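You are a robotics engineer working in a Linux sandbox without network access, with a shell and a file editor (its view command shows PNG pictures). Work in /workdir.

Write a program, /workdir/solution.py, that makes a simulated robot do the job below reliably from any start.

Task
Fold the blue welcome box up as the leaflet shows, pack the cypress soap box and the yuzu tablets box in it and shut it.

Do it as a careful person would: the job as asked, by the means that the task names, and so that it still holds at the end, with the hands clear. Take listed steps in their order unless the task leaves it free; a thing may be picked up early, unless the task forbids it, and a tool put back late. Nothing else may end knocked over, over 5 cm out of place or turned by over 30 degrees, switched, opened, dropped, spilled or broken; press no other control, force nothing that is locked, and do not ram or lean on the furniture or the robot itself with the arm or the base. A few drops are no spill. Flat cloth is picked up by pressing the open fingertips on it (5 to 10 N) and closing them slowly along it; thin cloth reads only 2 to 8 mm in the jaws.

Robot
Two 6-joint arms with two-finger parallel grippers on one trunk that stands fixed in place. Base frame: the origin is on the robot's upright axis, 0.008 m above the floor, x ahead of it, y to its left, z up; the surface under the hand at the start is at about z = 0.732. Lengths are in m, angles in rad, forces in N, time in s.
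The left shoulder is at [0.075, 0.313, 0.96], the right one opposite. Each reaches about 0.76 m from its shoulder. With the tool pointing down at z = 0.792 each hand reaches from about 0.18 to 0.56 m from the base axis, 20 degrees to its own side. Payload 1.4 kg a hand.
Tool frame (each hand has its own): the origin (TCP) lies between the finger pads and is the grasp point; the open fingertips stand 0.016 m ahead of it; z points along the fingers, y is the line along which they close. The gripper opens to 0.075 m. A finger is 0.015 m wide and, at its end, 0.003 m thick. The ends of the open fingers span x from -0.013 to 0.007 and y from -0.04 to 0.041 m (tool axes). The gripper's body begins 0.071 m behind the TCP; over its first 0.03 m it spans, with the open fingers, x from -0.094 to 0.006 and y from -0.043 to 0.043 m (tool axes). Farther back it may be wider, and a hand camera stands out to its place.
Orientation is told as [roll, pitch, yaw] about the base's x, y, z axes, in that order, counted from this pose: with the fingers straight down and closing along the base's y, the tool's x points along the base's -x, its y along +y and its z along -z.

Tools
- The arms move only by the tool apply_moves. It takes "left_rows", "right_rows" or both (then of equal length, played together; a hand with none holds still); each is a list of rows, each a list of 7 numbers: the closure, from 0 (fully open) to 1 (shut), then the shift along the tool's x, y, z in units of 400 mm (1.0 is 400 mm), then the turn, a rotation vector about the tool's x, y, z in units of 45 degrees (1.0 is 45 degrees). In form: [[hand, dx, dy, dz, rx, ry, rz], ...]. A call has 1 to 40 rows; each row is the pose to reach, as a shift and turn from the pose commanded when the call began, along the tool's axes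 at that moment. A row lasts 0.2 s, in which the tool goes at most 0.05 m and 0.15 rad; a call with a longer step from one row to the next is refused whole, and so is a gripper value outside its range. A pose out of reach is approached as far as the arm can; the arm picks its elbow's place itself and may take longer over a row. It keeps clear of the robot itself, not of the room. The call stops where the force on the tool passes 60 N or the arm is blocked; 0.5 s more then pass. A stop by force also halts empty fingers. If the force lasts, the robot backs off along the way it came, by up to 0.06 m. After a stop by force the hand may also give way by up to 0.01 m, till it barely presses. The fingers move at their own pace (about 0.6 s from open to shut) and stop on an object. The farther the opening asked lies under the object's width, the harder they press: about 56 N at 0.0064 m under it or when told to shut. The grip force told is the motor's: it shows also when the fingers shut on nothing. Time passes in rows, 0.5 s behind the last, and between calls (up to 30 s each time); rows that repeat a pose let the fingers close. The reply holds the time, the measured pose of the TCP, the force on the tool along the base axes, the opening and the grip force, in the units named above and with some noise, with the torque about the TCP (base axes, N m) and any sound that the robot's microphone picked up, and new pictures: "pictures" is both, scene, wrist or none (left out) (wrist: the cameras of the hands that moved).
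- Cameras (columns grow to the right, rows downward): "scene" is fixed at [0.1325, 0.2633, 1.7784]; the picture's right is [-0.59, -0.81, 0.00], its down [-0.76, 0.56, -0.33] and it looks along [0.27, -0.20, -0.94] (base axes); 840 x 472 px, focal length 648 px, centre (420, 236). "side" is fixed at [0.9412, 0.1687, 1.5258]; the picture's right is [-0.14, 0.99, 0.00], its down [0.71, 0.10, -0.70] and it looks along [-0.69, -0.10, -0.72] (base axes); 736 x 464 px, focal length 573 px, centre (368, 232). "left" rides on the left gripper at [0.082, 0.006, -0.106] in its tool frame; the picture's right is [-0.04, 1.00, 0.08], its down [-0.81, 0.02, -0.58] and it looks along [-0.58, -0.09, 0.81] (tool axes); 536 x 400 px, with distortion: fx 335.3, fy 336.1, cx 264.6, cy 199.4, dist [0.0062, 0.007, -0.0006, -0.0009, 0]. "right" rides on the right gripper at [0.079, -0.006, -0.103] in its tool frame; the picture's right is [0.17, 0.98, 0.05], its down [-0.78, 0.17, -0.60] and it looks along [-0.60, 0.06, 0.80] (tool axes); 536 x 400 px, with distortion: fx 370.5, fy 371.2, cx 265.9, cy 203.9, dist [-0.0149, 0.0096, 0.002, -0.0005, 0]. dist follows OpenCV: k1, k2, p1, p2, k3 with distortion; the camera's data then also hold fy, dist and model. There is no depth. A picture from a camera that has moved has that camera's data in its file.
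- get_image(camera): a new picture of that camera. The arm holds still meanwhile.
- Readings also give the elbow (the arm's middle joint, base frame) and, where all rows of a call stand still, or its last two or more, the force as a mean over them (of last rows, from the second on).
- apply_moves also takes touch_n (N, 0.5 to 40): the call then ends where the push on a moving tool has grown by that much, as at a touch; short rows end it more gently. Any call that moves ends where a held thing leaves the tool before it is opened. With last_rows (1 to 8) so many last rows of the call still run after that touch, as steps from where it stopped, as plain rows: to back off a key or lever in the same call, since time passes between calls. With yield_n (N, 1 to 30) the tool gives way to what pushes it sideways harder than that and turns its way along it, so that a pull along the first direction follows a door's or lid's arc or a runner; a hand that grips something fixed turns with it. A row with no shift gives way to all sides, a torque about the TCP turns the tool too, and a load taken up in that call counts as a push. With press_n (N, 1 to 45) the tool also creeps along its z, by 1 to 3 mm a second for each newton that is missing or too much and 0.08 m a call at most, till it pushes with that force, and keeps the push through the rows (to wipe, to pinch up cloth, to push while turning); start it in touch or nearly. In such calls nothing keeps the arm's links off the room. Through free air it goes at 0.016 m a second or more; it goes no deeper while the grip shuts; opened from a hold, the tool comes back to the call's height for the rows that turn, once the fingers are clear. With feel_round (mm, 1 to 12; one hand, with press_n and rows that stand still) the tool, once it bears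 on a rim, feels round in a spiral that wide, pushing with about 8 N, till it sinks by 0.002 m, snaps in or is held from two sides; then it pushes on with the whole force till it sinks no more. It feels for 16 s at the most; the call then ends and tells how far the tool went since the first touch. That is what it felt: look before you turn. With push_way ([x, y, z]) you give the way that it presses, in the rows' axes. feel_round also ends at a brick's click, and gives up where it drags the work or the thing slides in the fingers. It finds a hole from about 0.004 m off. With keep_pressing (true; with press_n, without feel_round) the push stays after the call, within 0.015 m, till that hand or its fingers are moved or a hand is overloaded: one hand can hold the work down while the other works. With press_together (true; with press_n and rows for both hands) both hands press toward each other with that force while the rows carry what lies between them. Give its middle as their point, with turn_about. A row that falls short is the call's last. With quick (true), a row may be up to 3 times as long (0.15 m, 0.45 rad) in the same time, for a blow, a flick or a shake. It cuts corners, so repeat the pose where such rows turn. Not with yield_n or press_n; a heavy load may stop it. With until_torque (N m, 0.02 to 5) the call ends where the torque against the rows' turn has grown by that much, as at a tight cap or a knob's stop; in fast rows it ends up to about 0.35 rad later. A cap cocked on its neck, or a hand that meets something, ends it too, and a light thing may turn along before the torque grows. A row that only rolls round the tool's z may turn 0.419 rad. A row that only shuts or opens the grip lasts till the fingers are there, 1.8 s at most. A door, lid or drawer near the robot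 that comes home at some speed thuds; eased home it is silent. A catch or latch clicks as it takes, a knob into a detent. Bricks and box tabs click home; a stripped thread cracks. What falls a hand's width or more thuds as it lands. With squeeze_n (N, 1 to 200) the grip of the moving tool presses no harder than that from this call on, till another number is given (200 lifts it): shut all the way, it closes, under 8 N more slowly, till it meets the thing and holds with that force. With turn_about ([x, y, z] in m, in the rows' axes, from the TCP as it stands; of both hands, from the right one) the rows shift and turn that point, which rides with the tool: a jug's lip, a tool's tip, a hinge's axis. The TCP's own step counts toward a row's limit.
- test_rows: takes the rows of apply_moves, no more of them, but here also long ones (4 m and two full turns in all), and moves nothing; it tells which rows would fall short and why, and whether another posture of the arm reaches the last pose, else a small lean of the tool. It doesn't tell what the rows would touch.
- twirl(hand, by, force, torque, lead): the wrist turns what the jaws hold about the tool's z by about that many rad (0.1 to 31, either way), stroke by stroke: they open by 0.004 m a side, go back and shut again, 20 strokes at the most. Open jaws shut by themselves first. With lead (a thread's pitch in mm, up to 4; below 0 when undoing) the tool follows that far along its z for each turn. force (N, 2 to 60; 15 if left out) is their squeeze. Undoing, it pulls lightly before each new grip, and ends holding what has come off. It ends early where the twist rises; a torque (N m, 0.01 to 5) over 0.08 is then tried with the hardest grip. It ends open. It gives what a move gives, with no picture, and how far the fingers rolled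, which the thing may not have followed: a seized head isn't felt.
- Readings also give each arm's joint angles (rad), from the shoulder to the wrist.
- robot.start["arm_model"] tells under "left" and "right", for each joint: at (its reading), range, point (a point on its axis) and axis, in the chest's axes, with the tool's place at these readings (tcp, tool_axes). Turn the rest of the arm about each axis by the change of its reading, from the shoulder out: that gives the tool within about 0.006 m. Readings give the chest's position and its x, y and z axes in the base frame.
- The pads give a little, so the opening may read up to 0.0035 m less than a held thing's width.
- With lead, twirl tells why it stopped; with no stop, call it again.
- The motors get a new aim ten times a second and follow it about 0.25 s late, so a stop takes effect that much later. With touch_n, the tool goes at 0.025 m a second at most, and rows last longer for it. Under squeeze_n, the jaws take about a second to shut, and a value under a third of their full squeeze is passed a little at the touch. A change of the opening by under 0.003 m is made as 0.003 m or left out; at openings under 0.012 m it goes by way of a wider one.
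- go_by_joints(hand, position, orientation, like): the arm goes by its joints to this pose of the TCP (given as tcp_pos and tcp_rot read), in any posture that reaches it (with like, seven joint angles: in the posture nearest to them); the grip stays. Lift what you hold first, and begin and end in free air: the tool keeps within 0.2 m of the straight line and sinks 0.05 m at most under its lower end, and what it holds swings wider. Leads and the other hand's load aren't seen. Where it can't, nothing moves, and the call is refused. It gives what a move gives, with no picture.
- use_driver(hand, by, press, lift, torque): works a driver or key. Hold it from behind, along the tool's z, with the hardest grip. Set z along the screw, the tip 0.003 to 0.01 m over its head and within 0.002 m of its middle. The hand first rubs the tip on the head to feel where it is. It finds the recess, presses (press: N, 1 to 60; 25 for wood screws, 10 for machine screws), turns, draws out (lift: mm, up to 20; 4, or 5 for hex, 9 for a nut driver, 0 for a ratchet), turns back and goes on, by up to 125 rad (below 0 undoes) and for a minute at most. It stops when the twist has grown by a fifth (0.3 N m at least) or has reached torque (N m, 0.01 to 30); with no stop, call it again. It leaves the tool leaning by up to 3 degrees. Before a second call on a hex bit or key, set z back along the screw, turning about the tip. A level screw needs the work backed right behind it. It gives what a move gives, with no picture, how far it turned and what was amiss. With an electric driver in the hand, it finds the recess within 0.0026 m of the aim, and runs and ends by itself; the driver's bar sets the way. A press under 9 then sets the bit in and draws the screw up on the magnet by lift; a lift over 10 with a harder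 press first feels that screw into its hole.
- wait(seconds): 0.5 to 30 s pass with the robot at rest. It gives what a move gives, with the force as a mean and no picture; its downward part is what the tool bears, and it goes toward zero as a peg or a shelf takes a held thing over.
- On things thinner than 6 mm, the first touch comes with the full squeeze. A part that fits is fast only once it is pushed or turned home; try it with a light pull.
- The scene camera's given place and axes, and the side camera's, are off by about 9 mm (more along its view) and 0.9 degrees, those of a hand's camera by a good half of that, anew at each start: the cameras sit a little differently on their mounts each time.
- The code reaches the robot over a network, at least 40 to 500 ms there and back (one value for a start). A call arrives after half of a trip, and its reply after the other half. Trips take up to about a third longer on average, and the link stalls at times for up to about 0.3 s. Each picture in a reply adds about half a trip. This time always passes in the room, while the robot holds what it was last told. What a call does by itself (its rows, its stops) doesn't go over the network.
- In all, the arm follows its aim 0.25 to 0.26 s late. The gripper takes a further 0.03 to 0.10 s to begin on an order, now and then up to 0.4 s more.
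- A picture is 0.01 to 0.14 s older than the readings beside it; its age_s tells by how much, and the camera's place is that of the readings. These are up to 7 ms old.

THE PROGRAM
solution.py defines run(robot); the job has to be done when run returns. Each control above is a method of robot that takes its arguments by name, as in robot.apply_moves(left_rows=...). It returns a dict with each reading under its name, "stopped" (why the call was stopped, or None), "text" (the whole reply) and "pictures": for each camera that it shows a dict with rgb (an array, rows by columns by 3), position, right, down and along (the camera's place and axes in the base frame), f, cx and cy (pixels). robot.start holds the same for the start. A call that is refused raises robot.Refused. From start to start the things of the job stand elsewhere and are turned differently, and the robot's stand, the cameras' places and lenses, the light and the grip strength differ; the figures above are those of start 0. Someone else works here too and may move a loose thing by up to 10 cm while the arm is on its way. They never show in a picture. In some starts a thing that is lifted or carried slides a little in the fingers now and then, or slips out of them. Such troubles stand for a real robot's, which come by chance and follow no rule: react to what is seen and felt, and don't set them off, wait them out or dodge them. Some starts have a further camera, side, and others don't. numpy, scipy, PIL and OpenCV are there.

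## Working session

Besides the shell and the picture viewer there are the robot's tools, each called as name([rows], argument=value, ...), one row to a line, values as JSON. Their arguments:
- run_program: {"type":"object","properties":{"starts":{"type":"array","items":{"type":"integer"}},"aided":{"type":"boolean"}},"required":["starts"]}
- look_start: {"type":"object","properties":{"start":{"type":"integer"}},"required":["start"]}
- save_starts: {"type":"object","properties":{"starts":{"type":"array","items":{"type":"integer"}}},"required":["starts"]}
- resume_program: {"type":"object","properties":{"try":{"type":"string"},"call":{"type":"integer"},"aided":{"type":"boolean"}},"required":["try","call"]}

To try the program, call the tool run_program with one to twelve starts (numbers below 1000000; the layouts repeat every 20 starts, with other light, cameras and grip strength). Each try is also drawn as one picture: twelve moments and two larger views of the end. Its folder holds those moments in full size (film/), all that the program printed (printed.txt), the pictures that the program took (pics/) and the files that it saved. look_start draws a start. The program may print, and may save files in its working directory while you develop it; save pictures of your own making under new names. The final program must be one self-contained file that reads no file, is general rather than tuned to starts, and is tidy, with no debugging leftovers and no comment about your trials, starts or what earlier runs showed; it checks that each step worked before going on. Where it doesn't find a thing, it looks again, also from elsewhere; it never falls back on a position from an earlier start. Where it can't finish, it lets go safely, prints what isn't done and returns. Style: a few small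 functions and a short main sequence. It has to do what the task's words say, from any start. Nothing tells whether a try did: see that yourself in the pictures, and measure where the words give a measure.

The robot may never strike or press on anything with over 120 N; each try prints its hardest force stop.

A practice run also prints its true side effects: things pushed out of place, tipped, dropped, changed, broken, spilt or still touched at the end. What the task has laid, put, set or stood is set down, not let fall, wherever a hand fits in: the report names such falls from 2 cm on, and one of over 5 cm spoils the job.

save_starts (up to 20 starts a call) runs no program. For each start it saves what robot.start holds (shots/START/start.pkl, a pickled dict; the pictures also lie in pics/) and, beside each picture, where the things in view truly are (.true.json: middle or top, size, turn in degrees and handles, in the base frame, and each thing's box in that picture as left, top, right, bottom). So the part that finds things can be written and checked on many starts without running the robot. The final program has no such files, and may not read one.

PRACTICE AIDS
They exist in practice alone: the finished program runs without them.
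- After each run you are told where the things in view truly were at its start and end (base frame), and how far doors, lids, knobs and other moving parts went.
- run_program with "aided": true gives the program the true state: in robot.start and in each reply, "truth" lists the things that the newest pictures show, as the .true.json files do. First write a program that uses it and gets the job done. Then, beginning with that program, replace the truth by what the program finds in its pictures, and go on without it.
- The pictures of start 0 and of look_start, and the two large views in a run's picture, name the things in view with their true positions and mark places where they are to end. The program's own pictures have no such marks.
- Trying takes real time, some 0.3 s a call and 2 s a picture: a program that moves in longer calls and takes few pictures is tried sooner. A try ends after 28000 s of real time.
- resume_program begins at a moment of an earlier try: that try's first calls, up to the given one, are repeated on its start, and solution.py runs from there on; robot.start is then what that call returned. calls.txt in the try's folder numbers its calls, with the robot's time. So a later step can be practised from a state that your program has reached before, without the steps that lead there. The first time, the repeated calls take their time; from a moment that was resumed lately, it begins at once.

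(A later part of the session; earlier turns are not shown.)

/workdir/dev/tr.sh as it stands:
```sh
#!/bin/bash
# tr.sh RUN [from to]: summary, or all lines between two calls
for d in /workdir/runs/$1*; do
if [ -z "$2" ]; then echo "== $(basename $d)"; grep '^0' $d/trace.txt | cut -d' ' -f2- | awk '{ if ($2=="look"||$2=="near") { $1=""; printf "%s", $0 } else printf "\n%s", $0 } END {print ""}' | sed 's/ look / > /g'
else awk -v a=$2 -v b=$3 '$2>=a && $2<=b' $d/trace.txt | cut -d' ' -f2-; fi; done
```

run_program(starts=[4,5,6,7,8,10,13,14], aided=true)

```text
start 4: the program ran to its end; ended at 173 s after 100 calls; force stops 1, the hardest at 60 N; side effects: none; picture: runs/061_start4/film.png
truly, at the start (base frame, m): blue welcome box middle [0.308, -0.063, 0.748], turned -111.0 degrees; cypress soap box middle [0.447, -0.425, 0.757], turned -121.0 degrees; blue welcome box inside top [0.312, -0.065, 0.75], turned -111.0 degrees; yuzu tablets box middle [0.563, 0.277, 0.754], turned -95.0 degrees; blue welcome box right outer wall middle [0.265, -0.178, 0.748], turned to -0.0 degrees (shut 90.0, open 0.0); blue welcome box right back ear middle [0.342, -0.196, 0.748], turned to 0.0 degrees (shut 90.0, open 0.0); blue welcome box right wall top middle [0.253, -0.208, 0.748], turned to -0.0 degrees (shut 90.0, open 0.0); blue welcome box right inner wall middle [0.242, -0.238, 0.748], turned to -0.0 degrees (shut 90.0, open 0.0); blue welcome box right front ear middle [0.194, -0.141, 0.748], turned to -0.0 degrees (shut 90.0, open 0.0); blue welcome box back wall middle [0.383, -0.092, 0.748], turned to -0.0 degrees (shut 90.0, open 0.0); blue welcome box right lid wing middle [0.421, -0.216, 0.748], turned to 0.0 degrees (shut 90.0,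 open 0.0); blue welcome box front wall middle [0.233, -0.035, 0.748], turned to 0.0 degrees (shut 90.0, open 0.0); blue welcome box lid middle [0.457, -0.119, 0.748], turned to -0.0 degrees (shut 90.0, open 0.0); blue welcome box left back ear middle [0.421, 0.014, 0.748], turned to 0.0 degrees (shut 90.0, open 0.0); blue welcome box left outer wall middle [0.351, 0.051, 0.748], turned to -0.0 degrees (shut 90.0, open 0.0); blue welcome box tuck flap middle [0.528, -0.146, 0.748], turned to -0.0 degrees (shut 90.0, open 0.0)
truly, at the end (base frame, m): blue welcome box middle [0.304, -0.05, 0.749], turned -108.0 degrees; cypress soap box middle [0.447, -0.425, 0.757], turned -121.0 degrees; blue welcome box inside top [0.308, -0.052, 0.75], turned -108.0 degrees; yuzu tablets box middle [0.563, 0.277, 0.754], turned -95.0 degrees; blue welcome box right inner wall middle [0.247, -0.228, 0.749], turned to 0.0 degrees (shut 90.0, open 0.0); blue welcome box right wall top middle [0.257, -0.198, 0.749], turned to 0.0 degrees (shut 90.0, open 0.0); blue welcome box right outer wall middle [0.267, -0.167, 0.749], turned to 0.0 degrees (shut 90.0, open 0.0); blue welcome box right back ear middle [0.345, -0.182, 0.749], turned to 0.1 degrees (shut 90.0, open 0.0); blue welcome box left inner wall middle [0.361, 0.127, 0.749], turned to 0.0 degrees (shut 90.0, open 0.0); blue welcome box right front ear middle [0.195, -0.133, 0.749], turned to 0.0 degrees (shut 90.0, open 0.0); blue welcome box left wall top middle [0.352, 0.097, 0.749], turned to -0.1 degrees (shut 90.0, open 0.0); blue welcome box right lid wing middle [0.425, -0.197, 0.749], turned to 0.0 degrees (shut 90.0, open 0.0); blue welcome box left front ear middle [0.263, 0.081, 0.749], turned to 0.0 degrees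 (shut 90.0, open 0.0); blue welcome box left outer wall middle [0.342, 0.066, 0.749], turned to 0.0 degrees (shut 90.0, open 0.0); blue welcome box back wall middle [0.381, -0.075, 0.749], turned to -0.0 degrees (shut 90.0, open 0.0); blue welcome box front wall middle [0.228, -0.026, 0.749], turned to 0.0 degrees (shut 90.0, open 0.0)
truly, parts that move: blue welcome box right outer wall turns from 90 (shut) to 0 (open) degrees: -0 at the start, -0 to -0 on the way, 0 at the end; blue welcome box right back ear turns from 90 (shut) to 0 (open) degrees: 0 at the start, 0 to 0.1 on the way, 0.1 at the end; blue welcome box right wall top turns from 90 (shut) to 0 (open) degrees: -0 at the start, -0 to -0 on the way, 0 at the end; blue welcome box right inner wall turns from 90 (shut) to 0 (open) degrees: -0 at the start, -0 to -0 on the way, 0 at the end; blue welcome box right front ear turns from 90 (shut) to 0 (open) degrees: -0 at the start, -0 to -0 on the way, 0 at the end; blue welcome box back wall turns from 90 (shut) to 0 (open) degrees: -0 at the start, -0 to -0 on the way, -0 at the end; blue welcome box right lid wing turns from 90 (shut) to 0 (open) degrees: 0 at the start, 0 to 0 on the way, 0 at the end; blue welcome box front wall turns from 90 (shut) to 0 (open) degrees: 0 at the start, 0 to 0 on the way, 0 at the end
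FAILED the box does not slide into place 265 s

start 5: the program ran to its end; ended at 885 s after 430 calls; force stops 0; side effects: none; picture: runs/061_start5/film.png
truly, at the start (base frame, m): blue welcome box middle [0.271, 0.055, 0.739], turned -107.0 degrees; cypress soap box middle [0.454, -0.253, 0.746], turned -10.0 degrees; blue welcome box inside top [0.275, 0.054, 0.74], turned -107.0 degrees; yuzu tablets box middle [0.531, 0.332, 0.745], turned -165.0 degrees; blue welcome box left outer wall middle [0.307, 0.173, 0.739], turned to -0.0 degrees (shut 90.0, open 0.0); blue welcome box left wall top middle [0.317, 0.203, 0.739], turned to -0.0 degrees (shut 90.0, open 0.0); blue welcome box left back ear middle [0.38, 0.14, 0.739], turned to 0.0 degrees (shut 90.0, open 0.0); blue welcome box left front ear middle [0.229, 0.186, 0.739], turned to -0.0 degrees (shut 90.0, open 0.0); blue welcome box left inner wall middle [0.326, 0.234, 0.739], turned to -0.0 degrees (shut 90.0, open 0.0); blue welcome box front wall middle [0.195, 0.079, 0.739], turned to 0.0 degrees (shut 90.0, open 0.0); blue welcome box back wall middle [0.349, 0.032, 0.739], turned to -0.0 degrees (shut 90.0, open 0.0); blue welcome box left lid wing middle [0.454, 0.107, 0.739], turned to 0.0 degrees (shut 90.0, open 0.0); blue welcome box lid middle [0.424, 0.009, 0.739], turned to -0.0 degrees (shut 90.0, open 0.0); blue welcome box right outer wall middle [0.236, -0.062, 0.739], turned to -0.0 degrees (shut 90.0, open 0.0); blue welcome box right back ear middle [0.314, -0.075, 0.739], turned to 0.0 degrees (shut 90.0, open 0.0); blue welcome box right front ear middle [0.163, -0.029, 0.739], turned to -0.0 degrees (shut 90.0, open 0.0)
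truly, at the end (base frame, m): blue welcome box middle [0.379, 0.01, 0.739], turned -89.0 degrees; cypress soap box middle [0.393, 0.011, 0.749], turned 94.0 degrees; blue welcome box inside top [0.383, 0.01, 0.74], turned -89.0 degrees; yuzu tablets box middle [0.397, 0.012, 0.766], turned 93.0 degrees; blue welcome box left wall top middle [0.377, 0.1, 0.796], turned to 92.6 degrees (shut 90.0, open 0.0); blue welcome box right wall top middle [0.381, -0.081, 0.796], turned to 92.8 degrees (shut 90.0, open 0.0); blue welcome box left front ear middle [0.347, 0.099, 0.767], turned to 89.4 degrees (shut 90.0, open 0.0); blue welcome box right front ear middle [0.352, -0.081, 0.767], turned to 89.4 degrees (shut 90.0, open 0.0); blue welcome box left outer wall middle [0.377, 0.103, 0.768], turned to 89.5 degrees (shut 90.0, open 0.0); blue welcome box left lid wing middle [0.378, 0.091, 0.773], turned to 90.4 degrees (shut 90.0, open 0.0); blue welcome box left inner wall middle [0.377, 0.096, 0.768], turned to 86.7 degrees (shut 90.0, open 0.0); blue welcome box right outer wall middle [0.381, -0.084, 0.768], turned to 89.5 degrees (shut 90.0, open 0.0); blue welcome box right inner wall middle [0.381, -0.077, 0.768], turned to 86.5 degrees (shut 90.0, open 0.0); blue welcome box right lid wing middle [0.382, -0.072, 0.773], turned to 90.8 degrees (shut 90.0, open 0.0); blue welcome box left back ear middle [0.405, 0.1, 0.766], turned to 89.5 degrees (shut 90.0, open 0.0); blue welcome box right back ear middle [0.409, -0.08, 0.766], turned to 89.5 degrees (shut 90.0, open 0.0)
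truly, parts that move: blue welcome box left outer wall turns from 90 (shut) to 0 (open) degrees: -0 at the start, -0 to 90.4 on the way, 89.5 at the end; blue welcome box left wall top turns from 90 (shut) to 0 (open) degrees: -0 at the start, -0.1 to 99.6 on the way, 92.6 at the end; blue welcome box left back ear turns from 90 (shut) to 0 (open) degrees: 0 at the start, -12.3 to 144.8 on the way, 89.5 at the end; blue welcome box left front ear turns from 90 (shut) to 0 (open) degrees: -0 at the start, -15.1 to 156.7 on the way, 89.4 at the end; blue welcome box left inner wall turns from 90 (shut) to 0 (open) degrees: -0 at the start, -0 to 110.4 on the way, 86.7 at the end; blue welcome box front wall turns from 90 (shut) to 0 (open) degrees: 0 at the start, 0 to 144.1 on the way, 89.2 at the end; blue welcome box back wall turns from 90 (shut) to 0 (open) degrees: -0 at the start, -0 to 142.7 on the way, 91.3 at the end; blue welcome box left lid wing turns from 90 (shut) to 0 (open) degrees: 0 at the start, 0 to 159.8 on the way, 90.4 at the end
DONE 1504 s

start 6: the program ran to its end; ended at 221 s after 104 calls; force stops 0; side effects: none; picture: runs/061_start6/film.png
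truly, at the start (base frame, m): blue welcome box middle [0.29, 0.174, 0.74], turned -82.0 degrees; cypress soap box middle [0.439, -0.124, 0.747], turned -144.0 degrees; blue welcome box inside top [0.294, 0.175, 0.742], turned -82.0 degrees; yuzu tablets box middle [0.399, 0.504, 0.747], turned 149.0 degrees; blue welcome box left inner wall middle [0.265, 0.359, 0.74], turned to -0.0 degrees (shut 90.0, open 0.0); blue welcome box left wall top middle [0.269, 0.328, 0.74], turned to -0.0 degrees (shut 90.0, open 0.0); blue welcome box left outer wall middle [0.273, 0.296, 0.74], turned to -0.0 degrees (shut 90.0, open 0.0); blue welcome box left back ear middle [0.353, 0.297, 0.74], turned to 0.0 degrees (shut 90.0, open 0.0); blue welcome box left front ear middle [0.196, 0.275, 0.74], turned to -0.0 degrees (shut 90.0, open 0.0); blue welcome box left lid wing middle [0.434, 0.298, 0.74], turned to 0.0 degrees (shut 90.0, open 0.0); blue welcome box back wall middle [0.37, 0.185, 0.74], turned to -0.0 degrees (shut 90.0, open 0.0); blue welcome box front wall middle [0.211, 0.163, 0.74], turned to 0.0 degrees (shut 90.0, open 0.0); blue welcome box lid middle [0.448, 0.196, 0.74], turned to -0.0 degrees (shut 90.0, open 0.0); blue welcome box tuck flap middle [0.523, 0.206, 0.74], turned to -0.0 degrees (shut 90.0, open 0.0); blue welcome box right back ear middle [0.384, 0.074, 0.74], turned to 0.0 degrees (shut 90.0, open 0.0); blue welcome box right outer wall middle [0.307, 0.053, 0.74], turned to -0.0 degrees (shut 90.0, open 0.0)
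truly, at the end (base frame, m): blue welcome box middle [0.29, 0.174, 0.74], turned -82.0 degrees; cypress soap box middle [0.439, -0.124, 0.747], turned -144.0 degrees; blue welcome box inside top [0.294, 0.175, 0.742], turned -82.0 degrees; yuzu tablets box middle [0.399, 0.504, 0.747], turned 149.0 degrees; blue welcome box left outer wall middle [0.273, 0.296, 0.74], turned to -0.0 degrees (shut 90.0, open 0.0); blue welcome box left front ear middle [0.196, 0.275, 0.74], turned to -0.0 degrees (shut 90.0, open 0.0); blue welcome box left wall top middle [0.269, 0.328, 0.74], turned to -0.0 degrees (shut 90.0, open 0.0); blue welcome box front wall middle [0.211, 0.163, 0.74], turned to 0.0 degrees (shut 90.0, open 0.0); blue welcome box left back ear middle [0.353, 0.297, 0.74], turned to 0.0 degrees (shut 90.0, open 0.0); blue welcome box back wall middle [0.37, 0.185, 0.74], turned to -0.0 degrees (shut 90.0, open 0.0); blue welcome box left inner wall middle [0.265, 0.359, 0.74], turned to -0.0 degrees (shut 90.0, open 0.0); blue welcome box left lid wing middle [0.434, 0.298, 0.74], turned to 0.0 degrees (shut 90.0, open 0.0); blue welcome box lid middle [0.448, 0.196, 0.74], turned to -0.0 degrees (shut 90.0, open 0.0); blue welcome box right outer wall middle [0.307, 0.053, 0.74], turned to -0.0 degrees (shut 90.0, open 0.0); blue welcome box right front ear middle [0.227, 0.052, 0.74], turned to -0.0 degrees (shut 90.0, open 0.0); blue welcome box right back ear middle [0.384, 0.074, 0.74], turned to 0.0 degrees (shut 90.0, open 0.0)
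truly, parts that move: blue welcome box left inner wall turns from 90 (shut) to 0 (open) degrees: -0 at the start, -0 to -0 on the way, -0 at the end; blue welcome box left wall top turns from 90 (shut) to 0 (open) degrees: -0 at the start, -0 to -0 on the way, -0 at the end; blue welcome box left outer wall turns from 90 (shut) to 0 (open) degrees: -0 at the start, -0 to -0 on the way, -0 at the end; blue welcome box left back ear turns from 90 (shut) to 0 (open) degrees: 0 at the start, 0 to 0 on the way, 0 at the end; blue welcome box left front ear turns from 90 (shut) to 0 (open) degrees: -0 at the start, -0 to -0 on the way, -0 at the end; blue welcome box left lid wing turns from 90 (shut) to 0 (open) degrees: 0 at the start, 0 to 0 on the way, 0 at the end; blue welcome box back wall turns from 90 (shut) to 0 (open) degrees: -0 at the start, -0 to -0 on the way, -0 at the end; blue welcome box front wall turns from 90 (shut) to 0 (open) degrees: 0 at the start, 0 to 0 on the way, 0 at the end
FAILED a small box stays in the way 340 s

start 7: the program ran to its end; ended at 229 s after 104 calls; force stops 0; side effects: none; picture: runs/061_start7/film.png
truly, at the start (base frame, m): blue welcome box middle [0.351, -0.049, 0.735], turned -125.0 degrees; cypress soap box middle [0.482, -0.322, 0.743], turned -16.0 degrees; blue welcome box inside top [0.354, -0.051, 0.736], turned -125.0 degrees; yuzu tablets box middle [0.414, 0.289, 0.741], turned -123.0 degrees; blue welcome box left front ear middle [0.35, 0.089, 0.735], turned to -0.0 degrees (shut 90.0, open 0.0); blue welcome box front wall middle [0.285, -0.003, 0.735], turned to 0.0 degrees (shut 90.0, open 0.0); blue welcome box left outer wall middle [0.421, 0.052, 0.735], turned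 to -0.0 degrees (shut 90.0, open 0.0); blue welcome box left wall top middle [0.439, 0.078, 0.735], turned to -0.0 degrees (shut 90.0, open 0.0); blue welcome box left inner wall middle [0.457, 0.104, 0.735], turned to -0.0 degrees (shut 90.0, open 0.0); blue welcome box left back ear middle [0.48, -0.002, 0.735], turned to 0.0 degrees (shut 90.0, open 0.0); blue welcome box right front ear middle [0.221, -0.095, 0.735], turned to -0.0 degrees (shut 90.0, open 0.0); blue welcome box back wall middle [0.417, -0.095, 0.735], turned to -0.0 degrees (shut 90.0, open 0.0); blue welcome box right outer wall middle [0.28, -0.149, 0.735], turned to -0.0 degrees (shut 90.0, open 0.0); blue welcome box left lid wing middle [0.541, -0.056, 0.735], turned to 0.0 degrees (shut 90.0, open 0.0); blue welcome box right wall top middle [0.262, -0.175, 0.735], turned to -0.0 degrees (shut 90.0, open 0.0); blue welcome box right back ear middle [0.351, -0.186, 0.735], turned to 0.0 degrees (shut 90.0, open 0.0)
truly, at the end (base frame, m): blue welcome box middle [0.351, -0.049, 0.735], turned -125.0 degrees; cypress soap box middle [0.482, -0.322, 0.743], turned -16.0 degrees; blue welcome box inside top [0.354, -0.051, 0.736], turned -125.0 degrees; yuzu tablets box middle [0.414, 0.289, 0.741], turned -123.0 degrees; blue welcome box right inner wall middle [0.244, -0.201, 0.735], turned to -0.0 degrees (shut 90.0, open 0.0); blue welcome box right wall top middle [0.262, -0.175, 0.735], turned to -0.0 degrees (shut 90.0, open 0.0); blue welcome box right outer wall middle [0.28, -0.149, 0.735], turned to -0.0 degrees (shut 90.0, open 0.0); blue welcome box right back ear middle [0.351, -0.186, 0.735], turned to 0.0 degrees (shut 90.0, open 0.0); blue welcome box right front ear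 middle [0.221, -0.095, 0.735], turned to -0.0 degrees (shut 90.0, open 0.0); blue welcome box right lid wing middle [0.423, -0.225, 0.735], turned to 0.0 degrees (shut 90.0, open 0.0); blue welcome box left front ear middle [0.35, 0.089, 0.735], turned to -0.0 degrees (shut 90.0, open 0.0); blue welcome box back wall middle [0.417, -0.095, 0.735], turned to -0.0 degrees (shut 90.0, open 0.0); blue welcome box left inner wall middle [0.457, 0.104, 0.735], turned to -0.0 degrees (shut 90.0, open 0.0); blue welcome box left wall top middle [0.439, 0.078, 0.735], turned to -0.0 degrees (shut 90.0, open 0.0); blue welcome box front wall middle [0.285, -0.003, 0.735], turned to 0.0 degrees (shut 90.0, open 0.0); blue welcome box lid middle [0.481, -0.14, 0.735], turned to -0.0 degrees (shut 90.0, open 0.0)
truly, parts that move: blue welcome box left front ear turns from 90 (shut) to 0 (open) degrees: -0 at the start, -0 to -0 on the way, -0 at the end; blue welcome box front wall turns from 90 (shut) to 0 (open) degrees: 0 at the start, 0 to 0 on the way, 0 at the end; blue welcome box left outer wall turns from 90 (shut) to 0 (open) degrees: -0 at the start, -0 to -0 on the way, -0 at the end; blue welcome box left wall top turns from 90 (shut) to 0 (open) degrees: -0 at the start, -0 to -0 on the way, -0 at the end; blue welcome box left inner wall turns from 90 (shut) to 0 (open) degrees: -0 at the start, -0 to -0 on the way, -0 at the end; blue welcome box left back ear turns from 90 (shut) to 0 (open) degrees: 0 at the start, 0 to 0 on the way, 0 at the end; blue welcome box right front ear turns from 90 (shut) to 0 (open) degrees: -0 at the start, -0 to -0 on the way, -0 at the end; blue welcome box back wall turns from 90 (shut) to 0 (open) degrees: -0 at the start,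 -0 to -0 on the way, -0 at the end
FAILED a small box stays in the way 351 s

start 8: the program ran to its end; ended at 949 s after 473 calls; force stops 0; side effects: none; picture: runs/061_start8/film.png
truly, at the start (base frame, m): blue welcome box middle [0.337, 0.084, 0.74], turned -122.0 degrees; cypress soap box middle [0.466, -0.296, 0.747], turned -92.0 degrees; blue welcome box inside top [0.34, 0.082, 0.742], turned -122.0 degrees; yuzu tablets box middle [0.549, 0.358, 0.747], turned -83.0 degrees; blue welcome box right back ear middle [0.345, -0.054, 0.74], turned to 0.0 degrees (shut 90.0, open 0.0); blue welcome box right inner wall middle [0.238, -0.074, 0.74], turned to -0.0 degrees (shut 90.0, open 0.0); blue welcome box right wall top middle [0.255, -0.048, 0.74], turned to -0.0 degrees (shut 90.0, open 0.0); blue welcome box right outer wall middle [0.272, -0.02, 0.74], turned to -0.0 degrees (shut 90.0, open 0.0); blue welcome box right lid wing middle [0.418, -0.088, 0.74], turned to 0.0 degrees (shut 90.0, open 0.0); blue welcome box right front ear middle [0.21, 0.03, 0.74], turned to -0.0 degrees (shut 90.0, open 0.0); blue welcome box back wall middle [0.405, 0.041, 0.74], turned to -0.0 degrees (shut 90.0, open 0.0); blue welcome box lid middle [0.472, -0.001, 0.74], turned to -0.0 degrees (shut 90.0, open 0.0); blue welcome box front wall middle [0.269, 0.126, 0.74], turned to 0.0 degrees (shut 90.0, open 0.0); blue welcome box tuck flap middle [0.536, -0.041, 0.74], turned to -0.0 degrees (shut 90.0, open 0.0); blue welcome box left back ear middle [0.464, 0.137, 0.74], turned to 0.0 degrees (shut 90.0, open 0.0); blue welcome box left lid wing middle [0.527, 0.087, 0.74], turned to 0.0 degrees (shut 90.0, open 0.0)
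truly, at the end (base frame, m): blue welcome box middle [0.375, 0.002, 0.74], turned -94.0 degrees; cypress soap box middle [0.391, 0.003, 0.75], turned -93.0 degrees; blue welcome box inside top [0.379, 0.002, 0.742], turned -94.0 degrees; yuzu tablets box middle [0.39, 0.003, 0.768], turned -94.0 degrees; blue welcome box right wall top middle [0.369, -0.088, 0.798], turned to 92.0 degrees (shut 90.0, open 0.0); blue welcome box left wall top middle [0.381, 0.092, 0.798], turned to 92.5 degrees (shut 90.0, open 0.0); blue welcome box right front ear middle [0.34, -0.086, 0.768], turned to 89.4 degrees (shut 90.0, open 0.0); blue welcome box left front ear middle [0.352, 0.094, 0.768], turned to 89.4 degrees (shut 90.0, open 0.0); blue welcome box right outer wall middle [0.369, -0.091, 0.769], turned to 89.5 degrees (shut 90.0, open 0.0); blue welcome box right lid wing middle [0.371, -0.079, 0.775], turned to 90.1 degrees (shut 90.0, open 0.0); blue welcome box right inner wall middle [0.37, -0.084, 0.77], turned to 87.2 degrees (shut 90.0, open 0.0); blue welcome box left outer wall middle [0.381, 0.096, 0.769], turned to 89.5 degrees (shut 90.0, open 0.0); blue welcome box left lid wing middle [0.382, 0.084, 0.775], turned to 90.4 degrees (shut 90.0, open 0.0); blue welcome box left inner wall middle [0.381, 0.089, 0.77], turned to 86.8 degrees (shut 90.0, open 0.0); blue welcome box right back ear middle [0.398, -0.089, 0.767], turned to 89.5 degrees (shut 90.0, open 0.0); blue welcome box left back ear middle [0.41, 0.091, 0.767], turned to 89.5 degrees (shut 90.0, open 0.0)
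truly, parts that move: blue welcome box right back ear turns from 90 (shut) to 0 (open) degrees: 0 at the start, -7.3 to 148.4 on the way, 89.5 at the end; blue welcome box right inner wall turns from 90 (shut) to 0 (open) degrees: -0 at the start, -0 to 111.5 on the way, 87.2 at the end; blue welcome box right wall top turns from 90 (shut) to 0 (open) degrees: -0 at the start, -0.6 to 98.5 on the way, 92 at the end; blue welcome box right outer wall turns from 90 (shut) to 0 (open) degrees: -0 at the start, -2.1 to 90.4 on the way, 89.5 at the end; blue welcome box right lid wing turns from 90 (shut) to 0 (open) degrees: 0 at the start, 0 to 157.4 on the way, 90.1 at the end; blue welcome box right front ear turns from 90 (shut) to 0 (open) degrees: -0 at the start, -19.2 to 155.6 on the way, 89.4 at the end; blue welcome box back wall turns from 90 (shut) to 0 (open) degrees: -0 at the start, -0 to 140.1 on the way, 91.3 at the end; blue welcome box lid turns from 90 (shut) to 0 (open) degrees: -0 at the start, -7.7 to 91.4 on the way, 91.4 at the end
DONE 1623 s

start 10: the program ran to its end; ended at 963 s after 436 calls; force stops 0; side effects: none; picture: runs/061_start10/film.png
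truly, at the start (base frame, m): blue welcome box middle [0.394, 0.13, 0.739], turned -95.0 degrees; cypress soap box middle [0.581, -0.092, 0.746], turned 88.0 degrees; blue welcome box inside top [0.398, 0.13, 0.74], turned -95.0 degrees; yuzu tablets box middle [0.56, 0.368, 0.745], turned 99.0 degrees; blue welcome box left inner wall middle [0.411, 0.316, 0.739], turned to -0.0 degrees (shut 90.0, open 0.0); blue welcome box left front ear middle [0.326, 0.249, 0.739], turned to -0.0 degrees (shut 90.0, open 0.0); blue welcome box left wall top middle [0.408, 0.284, 0.739], turned to -0.0 degrees (shut 90.0, open 0.0); blue welcome box left outer wall middle [0.405, 0.252, 0.739], turned to -0.0 degrees (shut 90.0, open 0.0); blue welcome box right inner wall middle [0.377, -0.055, 0.739], turned to -0.0 degrees (shut 90.0, open 0.0); blue welcome box right wall top middle [0.38, -0.024, 0.739], turned to -0.0 degrees (shut 90.0, open 0.0)
truly, at the end (base frame, m): blue welcome box middle [0.384, 0.022, 0.739], turned -90.0 degrees; cypress soap box middle [0.396, 0.021, 0.749], turned 93.0 degrees; blue welcome box inside top [0.388, 0.022, 0.74], turned -90.0 degrees; yuzu tablets box middle [0.401, 0.021, 0.765], turned 95.0 degrees; blue welcome box left wall top middle [0.384, 0.112, 0.797], turned to 92.4 degrees (shut 90.0, open 0.0); blue welcome box right wall top middle [0.384, -0.069, 0.797], turned to 92.8 degrees (shut 90.0, open 0.0); blue welcome box left front ear middle [0.355, 0.112, 0.767], turned to 89.4 degrees (shut 90.0, open 0.0); blue welcome box right front ear middle [0.355, -0.069, 0.767], turned to 89.4 degrees (shut 90.0, open 0.0); blue welcome box left outer wall middle [0.384, 0.115, 0.768], turned to 89.5 degrees (shut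 90.0, open 0.0); blue welcome box right outer wall middle [0.384, -0.072, 0.768], turned to 89.5 degrees (shut 90.0, open 0.0); blue welcome box left inner wall middle [0.384, 0.108, 0.768], turned to 86.9 degrees (shut 90.0, open 0.0); blue welcome box left lid wing middle [0.385, 0.103, 0.773], turned to 91.2 degrees (shut 90.0, open 0.0); blue welcome box right inner wall middle [0.384, -0.065, 0.768], turned to 86.5 degrees (shut 90.0, open 0.0); blue welcome box right lid wing middle [0.385, -0.058, 0.774], turned to 96.3 degrees (shut 90.0, open 0.0); blue welcome box left back ear middle [0.413, 0.112, 0.766], turned to 89.5 degrees (shut 90.0, open 0.0); blue welcome box right back ear middle [0.412, -0.069, 0.766], turned to 89.5 degrees (shut 90.0, open 0.0)
truly, parts that move: blue welcome box left inner wall turns from 90 (shut) to 0 (open) degrees: -0 at the start, -0 to 111.4 on the way, 86.9 at the end; blue welcome box left front ear turns from 90 (shut) to 0 (open) degrees: -0 at the start, -24.1 to 152.4 on the way, 89.4 at the end; blue welcome box left wall top turns from 90 (shut) to 0 (open) degrees: -0 at the start, -0 to 99.6 on the way, 92.4 at the end; blue welcome box left outer wall turns from 90 (shut) to 0 (open) degrees: -0 at the start, -0 to 90.4 on the way, 89.5 at the end; blue welcome box right inner wall turns from 90 (shut) to 0 (open) degrees: -0 at the start, -0.1 to 108.2 on the way, 86.5 at the end; blue welcome box right wall top turns from 90 (shut) to 0 (open) degrees: -0 at the start, -0.5 to 98.4 on the way, 92.8 at the end; blue welcome box front wall turns from 90 (shut) to 0 (open) degrees: 0 at the start, 0 to 147.4 on the way, 89.1 at the end; blue welcome box left back ear turns from 90 (shut) to 0 (open) degrees: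 0 at the start, -13.8 to 147.7 on the way, 89.5 at the end
DONE 1640 s

start 13: the program ran to its end; ended at 995 s after 440 calls; force stops 1, the hardest at 60 N; side effects: none; picture: runs/061_start13/film.png
truly, at the start (base frame, m): blue welcome box middle [0.252, -0.098, 0.747], turned -104.0 degrees; cypress soap box middle [0.363, -0.357, 0.754], turned 154.0 degrees; blue welcome box inside top [0.256, -0.099, 0.748], turned -104.0 degrees; yuzu tablets box middle [0.539, 0.209, 0.754], turned -139.0 degrees; blue welcome box right back ear middle [0.302, -0.226, 0.747], turned to 0.0 degrees (shut 90.0, open 0.0); blue welcome box right lid wing middle [0.382, -0.236, 0.747], turned to 0.0 degrees (shut 90.0, open 0.0); blue welcome box right outer wall middle [0.223, -0.217, 0.747], turned to -0.0 degrees (shut 90.0, open 0.0); blue welcome box right wall top middle [0.215, -0.248, 0.747], turned to -0.0 degrees (shut 90.0, open 0.0); blue welcome box right inner wall middle [0.207, -0.279, 0.747], turned to -0.0 degrees (shut 90.0, open 0.0); blue welcome box back wall middle [0.33, -0.117, 0.747], turned to -0.0 degrees (shut 90.0, open 0.0); blue welcome box lid middle [0.407, -0.136, 0.747], turned to -0.0 degrees (shut 90.0, open 0.0); blue welcome box right front ear middle [0.148, -0.188, 0.747], turned to -0.0 degrees (shut 90.0, open 0.0); blue welcome box tuck flap middle [0.48, -0.154, 0.747], turned to -0.0 degrees (shut 90.0, open 0.0); blue welcome box front wall middle [0.174, -0.079, 0.747], turned to 0.0 degrees (shut 90.0, open 0.0); blue welcome box left lid wing middle [0.432, -0.036, 0.747], turned to 0.0 degrees (shut 90.0, open 0.0); blue welcome box left back ear middle [0.356, -0.008, 0.747], turned to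 0.0 degrees (shut 90.0, open 0.0)
truly, at the end (base frame, m): blue welcome box middle [0.38, 0.0, 0.747], turned -94.0 degrees; cypress soap box middle [0.392, 0.0, 0.757], turned -95.0 degrees; blue welcome box inside top [0.383, 0.0, 0.748], turned -94.0 degrees; yuzu tablets box middle [0.394, -0.001, 0.774], turned 85.0 degrees; blue welcome box left wall top middle [0.386, 0.09, 0.804], turned to 94.3 degrees (shut 90.0, open 0.0); blue welcome box right wall top middle [0.373, -0.09, 0.805], turned to 91.6 degrees (shut 90.0, open 0.0); blue welcome box left front ear middle [0.357, 0.092, 0.775], turned to 89.4 degrees (shut 90.0, open 0.0); blue welcome box right front ear middle [0.343, -0.088, 0.775], turned to 89.4 degrees (shut 90.0, open 0.0); blue welcome box left outer wall middle [0.387, 0.093, 0.776], turned to 89.5 degrees (shut 90.0, open 0.0); blue welcome box right outer wall middle [0.372, -0.093, 0.776], turned to 89.5 degrees (shut 90.0, open 0.0); blue welcome box left lid wing middle [0.387, 0.082, 0.781], turned to 89.3 degrees (shut 90.0, open 0.0); blue welcome box left inner wall middle [0.386, 0.086, 0.776], turned to 84.9 degrees (shut 90.0, open 0.0); blue welcome box right inner wall middle [0.373, -0.086, 0.776], turned to 87.7 degrees (shut 90.0, open 0.0); blue welcome box right lid wing middle [0.375, -0.081, 0.781], turned to 92.7 degrees (shut 90.0, open 0.0); blue welcome box right back ear middle [0.401, -0.092, 0.774], turned to 89.5 degrees (shut 90.0, open 0.0); blue welcome box left back ear middle [0.415, 0.088, 0.774], turned to 89.5 degrees (shut 90.0, open 0.0)
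truly, parts that move: blue welcome box right back ear turns from 90 (shut) to 0 (open) degrees: 0 at the start, -15 to 146.3 on the way, 89.5 at the end; blue welcome box right lid wing turns from 90 (shut) to 0 (open) degrees: 0 at the start, 0 to 161.7 on the way, 92.7 at the end; blue welcome box right outer wall turns from 90 (shut) to 0 (open) degrees: -0 at the start, -0 to 90.3 on the way, 89.5 at the end; blue welcome box right wall top turns from 90 (shut) to 0 (open) degrees: -0 at the start, -0.5 to 99 on the way, 91.6 at the end; blue welcome box right inner wall turns from 90 (shut) to 0 (open) degrees: -0 at the start, -0 to 110.8 on the way, 87.7 at the end; blue welcome box back wall turns from 90 (shut) to 0 (open) degrees: -0 at the start, -0 to 143.7 on the way, 91.2 at the end; blue welcome box lid turns from 90 (shut) to 0 (open) degrees: -0 at the start, -8 to 91.5 on the way, 91.5 at the end; blue welcome box right front ear turns from 90 (shut) to 0 (open) degrees: -0 at the start, -20.5 to 150.3 on the way, 89.4 at the end
DONE 1629 s

start 14: the program ran to its end; ended at 742 s after 344 calls; force stops 0; side effects: none; picture: runs/061_start14/film.png
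truly, at the start (base frame, m): blue welcome box middle [0.429, -0.057, 0.736], turned -134.0 degrees; cypress soap box middle [0.505, -0.312, 0.744], turned -115.0 degrees; blue welcome box inside top [0.432, -0.06, 0.738], turned -134.0 degrees; yuzu tablets box middle [0.601, 0.391, 0.742], turned -64.0 degrees; blue welcome box right lid wing middle [0.471, -0.242, 0.736], turned to 0.0 degrees (shut 90.0, open 0.0); blue welcome box right inner wall middle [0.299, -0.191, 0.736], turned to -0.0 degrees (shut 90.0, open 0.0); blue welcome box right back ear middle [0.407, -0.193, 0.736], turned to 0.0 degrees (shut 90.0, open 0.0); blue welcome box right wall top middle [0.321, -0.168, 0.736], turned to -0.0 degrees (shut 90.0, open 0.0); blue welcome box right outer wall middle [0.343, -0.145, 0.736], turned to -0.0 degrees (shut 90.0, open 0.0)
truly, at the end (base frame, m): blue welcome box middle [0.375, 0.023, 0.736], turned -92.0 degrees; cypress soap box middle [0.541, -0.341, 0.744], turned -178.0 degrees; blue welcome box inside top [0.379, 0.023, 0.738], turned -92.0 degrees; yuzu tablets box middle [0.601, 0.391, 0.742], turned -64.0 degrees; blue welcome box right inner wall middle [0.37, -0.118, 0.788], turned to 60.8 degrees (shut 90.0, open 0.0); blue welcome box left front ear middle [0.345, 0.116, 0.766], turned to 84.0 degrees (shut 90.0, open 0.0); blue welcome box right wall top middle [0.37, -0.127, 0.759], turned to 31.0 degrees (shut 90.0, open 0.0); blue welcome box left lid wing middle [0.441, 0.124, 0.844], turned to 1.3 degrees (shut 90.0, open 0.0); blue welcome box left inner wall middle [0.381, 0.209, 0.738], turned to 0.9 degrees (shut 90.0, open 0.0); blue welcome box right lid wing middle [0.435, -0.082, 0.844], turned to -1.4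 degrees (shut 90.0, open 0.0); blue welcome box left wall top middle [0.38, 0.178, 0.737], turned to 0.8 degrees (shut 90.0, open 0.0); blue welcome box right front ear middle [0.339, -0.067, 0.766], turned to 87.0 degrees (shut 90.0, open 0.0); blue welcome box left outer wall middle [0.379, 0.146, 0.737], turned to 0.3 degrees (shut 90.0, open 0.0); blue welcome box right outer wall middle [0.371, -0.098, 0.746], turned to 19.8 degrees (shut 90.0, open 0.0); blue welcome box left back ear middle [0.41, 0.115, 0.766], turned to 82.3 degrees (shut 90.0, open 0.0); blue welcome box right back ear middle [0.404, -0.069, 0.766], turned to 87.1 degrees (shut 90.0, open 0.0)
truly, parts that move: blue welcome box right lid wing turns from 90 (shut) to 0 (open) degrees: 0 at the start, -2.9 to 0.1 on the way, -1.4 at the end; blue welcome box right inner wall turns from 90 (shut) to 0 (open) degrees: -0 at the start, -0.1 to 104.6 on the way, 60.8 at the end; blue welcome box right back ear turns from 90 (shut) to 0 (open) degrees: 0 at the start, -20.8 to 151.8 on the way, 87.1 at the end; blue welcome box right wall top turns from 90 (shut) to 0 (open) degrees: -0 at the start, -0.6 to 98.3 on the way, 31 at the end; blue welcome box right outer wall turns from 90 (shut) to 0 (open) degrees: -0 at the start, -0.1 to 90.4 on the way, 19.8 at the end; blue welcome box left front ear turns from 90 (shut) to 0 (open) degrees: -0 at the start, -15.5 to 153.9 on the way, 84 at the end; blue welcome box left wall top turns from 90 (shut) to 0 (open) degrees: -0 at the start, -0.1 to 0.8 on the way, 0.8 at the end; blue welcome box left inner wall turns from 90 (shut) to 0 (open) degrees: -0 at the start, -0 to 1 on the way, 0.9 at the end
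FAILED the tab of the right side has not clicked home 1238 s
```

```bash
cd /workdir; python3 dev/sum.py 061
```

```text
061_start4 slide [69 ! slide+19 stopped in row 4 (left hand): the force on the tool passed its limit at 60 N (the readings are from] [69 TROUBLE a move has ended early (stopped in row 4 (left hand): the force on the tool passed its limit at 60 N (] 74:slide 87:slide [100 FAILED the box does not slide into place]
061_start5 set_aside slide pry=19 slide pry=16 back=77 slide front=84 press=83 ear=80 ear=90 slide ear=84 ear=89 roll=86 seat=93 roll=93 [285 e0,-1,0 lo68-36] seat=93 put_in put_in wing=91 wing=91 close_lid=91 [430 DONE]
061_start6 set_aside [60 TROUBLE there is no free place for a small box that is in the way] 66:set_aside [67 TROUBLE there is no free place for a small box that is in the way] 73:set_aside [74 TROUBLE there is no free place for a small box that is in the way] 80:set_aside [81 TROUBLE there is no free place for a small box that is in the way] 87:set_aside [88 TROUBLE there is no free place for a small box that is in the way] 94:set_aside [95 TROUBLE there is no free place for a small box that is in the way] 101:set_aside [102 TROUBLE there is no free place for a small box that is in the way] [104 FAILED a small box stays in the way]
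061_start7 set_aside [60 TROUBLE there is no free place for a small box that is in the way] 66:set_aside [67 TROUBLE there is no free place for a small box that is in the way] 73:set_aside [74 TROUBLE there is no free place for a small box that is in the way] 80:set_aside [81 TROUBLE there is no free place for a small box that is in the way] 87:set_aside [88 TROUBLE there is no free place for a small box that is in the way] 94:set_aside [95 TROUBLE there is no free place for a small box that is in the way] 101:set_aside [102 TROUBLE there is no free place for a small box that is in the way] [104 FAILED a small box stays in the way]
061_start8 slide pry=14 slide pry=10 108:pry=20 back=77 slide front=83 press=86 press=81 188:press=81 204:press=82 ear=83 ear=94 slide ear=85 ear=89 roll=83 seat=92 roll=82 seat=93 put_in put_in wing=91 wing=90 close_lid=91 [473 DONE]
061_start10 [63 spot 0.90@560,348 e0,4,2 | 0.43@578,-112 e0,-1,1] set_aside slide pry=17 slide pry=15 back=78 front=86 press=83 ear=85 ear=88 ear=84 ear=91 roll=92 seat=93 roll=87 [269 e0,0,0 lo65-34] seat=92 put_in put_in wing=91 wing=92 [382 e1,1,0 rw92-62] 382:wing=96 [388 e0,1,1 rw92-61] close_lid=91 [436 DONE]
061_start13 set_aside slide pry=16 slide pry=6 [118 ! pry+8 right hand : row 7 (row 7: robot's body; short by 0.009 m and 0.017 rad)] [119 ! pry+9 right hand : row 1 (row 1: robot's body; short by 0.017 m and 0.035 rad)] [120 ! pry+10 stopped in row 8 (right hand): the force on the tool passed its limit at 60 N (the readings are from ] [120 TROUBLE a move has ended early (stopped in row 8 (right hand): the force on the tool passed its limit at 60 N ] 125:pry=6 135:pry=16 back=77 slide front=86 press=84 ear=85 ear=86 ear=84 ear=86 roll=77 seat=92 roll=85 seat=95 put_in put_in wing=89 wing=93 close_lid=92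 [440 DONE]
061_start14 set_aside slide pry=19 slide pry=14 back=77 front=84 press=85 ear=83 ear=88 ear=87 ear=87 roll=56 [233 TROUBLE the inner wall does not go down] 238:roll=19 [252 TROUBLE the inner wall does not go down] 257:roll=18 [272 TROUBLE the inner wall does not go down] 277:roll=20 [291 TROUBLE the inner wall does not go down] 296:roll=16 [310 TROUBLE the inner wall does not go down] [315 e0,0,0 ri60-55] 315:roll=31 [321 e0,0,0 ri60-53] [326 e0,1,0 ri60-57] [344 FAILED the tab of the right side has not clicked home]
```

```bash
cd /workdir; dev/tr.sh 061_start4 2 87 | cut -c1-130; dev/tr.sh 061_start14 205 234 | cut -c1-130
```

```text
2 blank 324,-76,-20
4 survey+14 || l -61,161,150 e-1,1,0
6 survey+14 || l -101,-41,90 e-1,-1,0
8 survey+14 || l -99,40,148 e1,0,-2
10 survey+14 || l -100,79,89 e0,-1,-1
12 survey+14 || l -141,-80,151 e-1,0,1
14 survey+14 || l -141,159,150 e-1,-1,0
16 survey+14 || l -140,80,91 e0,0,1
18 survey+14 || l -140,-40,89 e0,0,-1
20 survey+14 || l -141,80,149 e-1,0,-1
22 survey+14 || l -99,40,102 e1,0,2
24 survey+14 || l 59,0,151 e-1,0,1
26 survey+14 || l -19,40,148 e1,0,-2
28 survey+17 || l -181,530,211 e-1,0,1
30 survey+14 || r -21,241,151 e-1,1,1
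32 survey+14 || r -61,161,90 e-1,1,0
34 survey+14 || r -20,200,150 e0,0,0
36 survey+14 || r -100,320,90 e0,0,0
38 survey+14 || r -140,80,149 e0,0,-1
40 survey+14 || r -100,281,150 e0,1,0
42 survey+14 || r -140,79,92 e0,-1,2
44 survey+14 || r -141,161,89 e-1,1,-1
46 survey+14 || r -140,280,150 e0,0,0
48 survey+14 || r -141,240,99 e-1,0,-1
50 survey+14 || r -20,120,150 e0,0,0
52 survey+14 || r -142,122,149 e-2,2,-1
54 survey+17 || r -181,531,211 e-1,1,1
55 cal 0,0,0,1,0,-7 m4,3,10 0,0,0,4,1,-1 m1,4,-4 W-9,7,1
56 park+2 || l -180,530,210 e0,0,0 r -180,531,209 e0,1,-1
59   spot 0.95@443,-419 e3,-1,0 | 0.93@551,285 e1,2,-2
60 park+2 || l -106,226,174 e-1,1,-1 r -107,226,174 e-2,1,-1
63   look 300,-57,-20 e0,0,0 
63 slide 
64 slide+14 || l 6,98,19 e1,1,2 r -48,188,17 e2,1,1
65 slide+19 || l 4,99,5 e-1,2,0 r -50,188,4 e-1,0,0
66 slide+19 || l 3,104,5 e22,-17,0 r -49,183,4 e-5,15,0
67 slide+19 || l -18,125,4 e26,-17,0 r -46,159,5 e-7,11,0
68 slide+19 || l -42,147,3 e26,-15,-2 r -35,123,6 e1,-2,1
69 ! slide+19 stopped in row 4 (left hand): the force on the tool passed its limit at 60 N (the readings are from after the stop);
69 slide+19 |box -3,4,1| l -71,171,3 e23,-11,-1 r -31,105,7 e1,3,2
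69 TROUBLE a move has ended early (stopped in row 4 (left hand): the force on the tool passed its limit at 60 N (the readings are 
70 retreat+8 |box -3,4,1| l -73,172,126 e-2,1,-4 r -31,104,128 e0,-1,-2
71 park+2 |box -3,4,1| l -106,226,173 e-1,1,-2 r -105,223,172 e0,-2,-3
74   look 299,-53,-19 e0,0,0 back-0-1
74 slide 
75 slide+14 || l 1,107,15 e-2,4,-2 r -44,179,16 e3,-3,-1
76 slide+19 || l -1,108,4 e-3,5,-1 r -46,180,4 e1,-2,0
77 slide+19 || l -1,112,5 e20,-13,0 r -46,178,4 e-3,14,-1
78 slide+19 || l -15,125,5 e31,-21,0 r -45,161,5 e-7,16,0
79 slide+19 || l -38,146,3 e32,-18,-2 r -39,126,5 e-4,2,0
80 slide+19 |box -4,3,1| l -54,162,3 e41,-19,-2 r -33,101,6 e-1,-1,1
81 slide+19 |box -4,3,1| l -54,162,2 e40,-19,-2 r -32,101,6 e0,-1,1
82 slide+19 |box -4,3,1| l -54,162,2 e40,-19,-2 r -32,101,5 e0,-1,0
83 slide+21 |box -4,3,1| l -97,214,81 e-3,3,-4 r -33,131,81 e-1,-2,-4
84 park+2 |box -4,3,1| l -107,227,171 e-2,2,-4 r -104,224,172 e1,-1,-3
87   look 298,-49,-18 e1,0,0 back-0-1
87 slide 
205 fold_ear+10 rfe=152|| r -33,57,25 e3,-2,3
206 fold_ear+11 rfe=87|| r -103,225,175 e2,0,0
207 let_go+1 || l 2,90,114 e-2,3,-3
208 park+2 || l -106,227,175 e-1,2,0 r -104,223,175 e1,-2,0
211   look 391,9,0 e0,0,1 front77+0 back79-1 rfe87-3
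211 roll_side right
212 grip_front+3 || l -62,47,25 e-1,2,0
213 grip_front+4 front=88|box -9,-2,-1| l -60,46,24 e1,1,-1 w2
214 grip_front+5 |box -3,-3,-1| l -53,45,25 e0,0,0 w2
215 grip_front+9 |box -3,-3,-1| l -54,45,23 e-1,0,-2 w2
217   look 388,6,-1 e0,0,0 front88-0
218 lift_side+3 floor=13 front=76|box -3,4,1| l -54,50,51 e-3,3,-4 w2 r -17,243,6 e0,0,0
219 lift_side+4 |box -3,4,1| r -18,205,4 e-1,2,-2
220 lift_side+5 floor=0 front=89 ro=12 rt=8 ri=8|box -1,5,1| l -54,53,22 e-3,5,-3 w2 r -15,197,33 e2,2,-2
221 lift_side+6 ro=68|box -1,5,1| r -16,145,89 e1,-3,2
222 lift_side+7 rt=2 ri=1|box -1,5,1| r -17,214,119 e0,0,-3
223 roll_side+6 back=93 lid=4 ro=32|box -1,5,1| r 79,45,45 e5,0,-2
224 roll_side+7 back=86 lid=2|box -1,5,1| r 20,210,152 e0,1,-1
225 roll_side+8 |box -1,5,1| r -106,223,175 e-1,-2,0
227   look 387,12,0 e0,1,0 back86+0 ro32-1 rt2+0 ri1+1
228 turn_side_over+3 || r -18,200,12 e-1,-1,-3
229 turn_side_over+4 rfe=89 rbe=89 ro=88 rt=5 ri=4|| r -18,131,97 e-1,0,0
230 turn_side_over+5 ro=90 rt=79 ri=12|| r -19,88,65 e4,5,0
231 turn_side_over+6 rt=98 ri=19|| r -19,92,47 e5,5,3
232 turn_side_over+7 ro=88 ri=35|| r -19,81,40 e5,5,4
233 roll_side+11 ri=39|| r -19,82,38 e3,1,22
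233 TROUBLE the inner wall does not go down
234 retreat+8 floor=20 front=85 ro=84 rt=85 ri=29|box -12,-17,3| l -46,59,129 e-1,0,-1 r -13,69,125 e-2,-1,-5
```

```bash
cd /workdir; ls runs/061_start4/film; python3 - <<'E'
import cv2,glob,numpy as np
f=sorted(glob.glob('/workdir/runs/061_start4/film/*'))
im=cv2.imread('/workdir/runs/061_start4/film.png'); print(im.shape)
h=im.shape[0]; cv2.imwrite('/workdir/v/m.png',im[int(h*.58):])
E
```

```text
00_0s.png
01_16s.png
02_29s.png
03_53s.png
04_70s.png
05_84s.png
06_103s.png
07_117s.png
08_132s.png
09_149s.png
10_163s.png
11_173s.png
(1000, 1280, 3)
```

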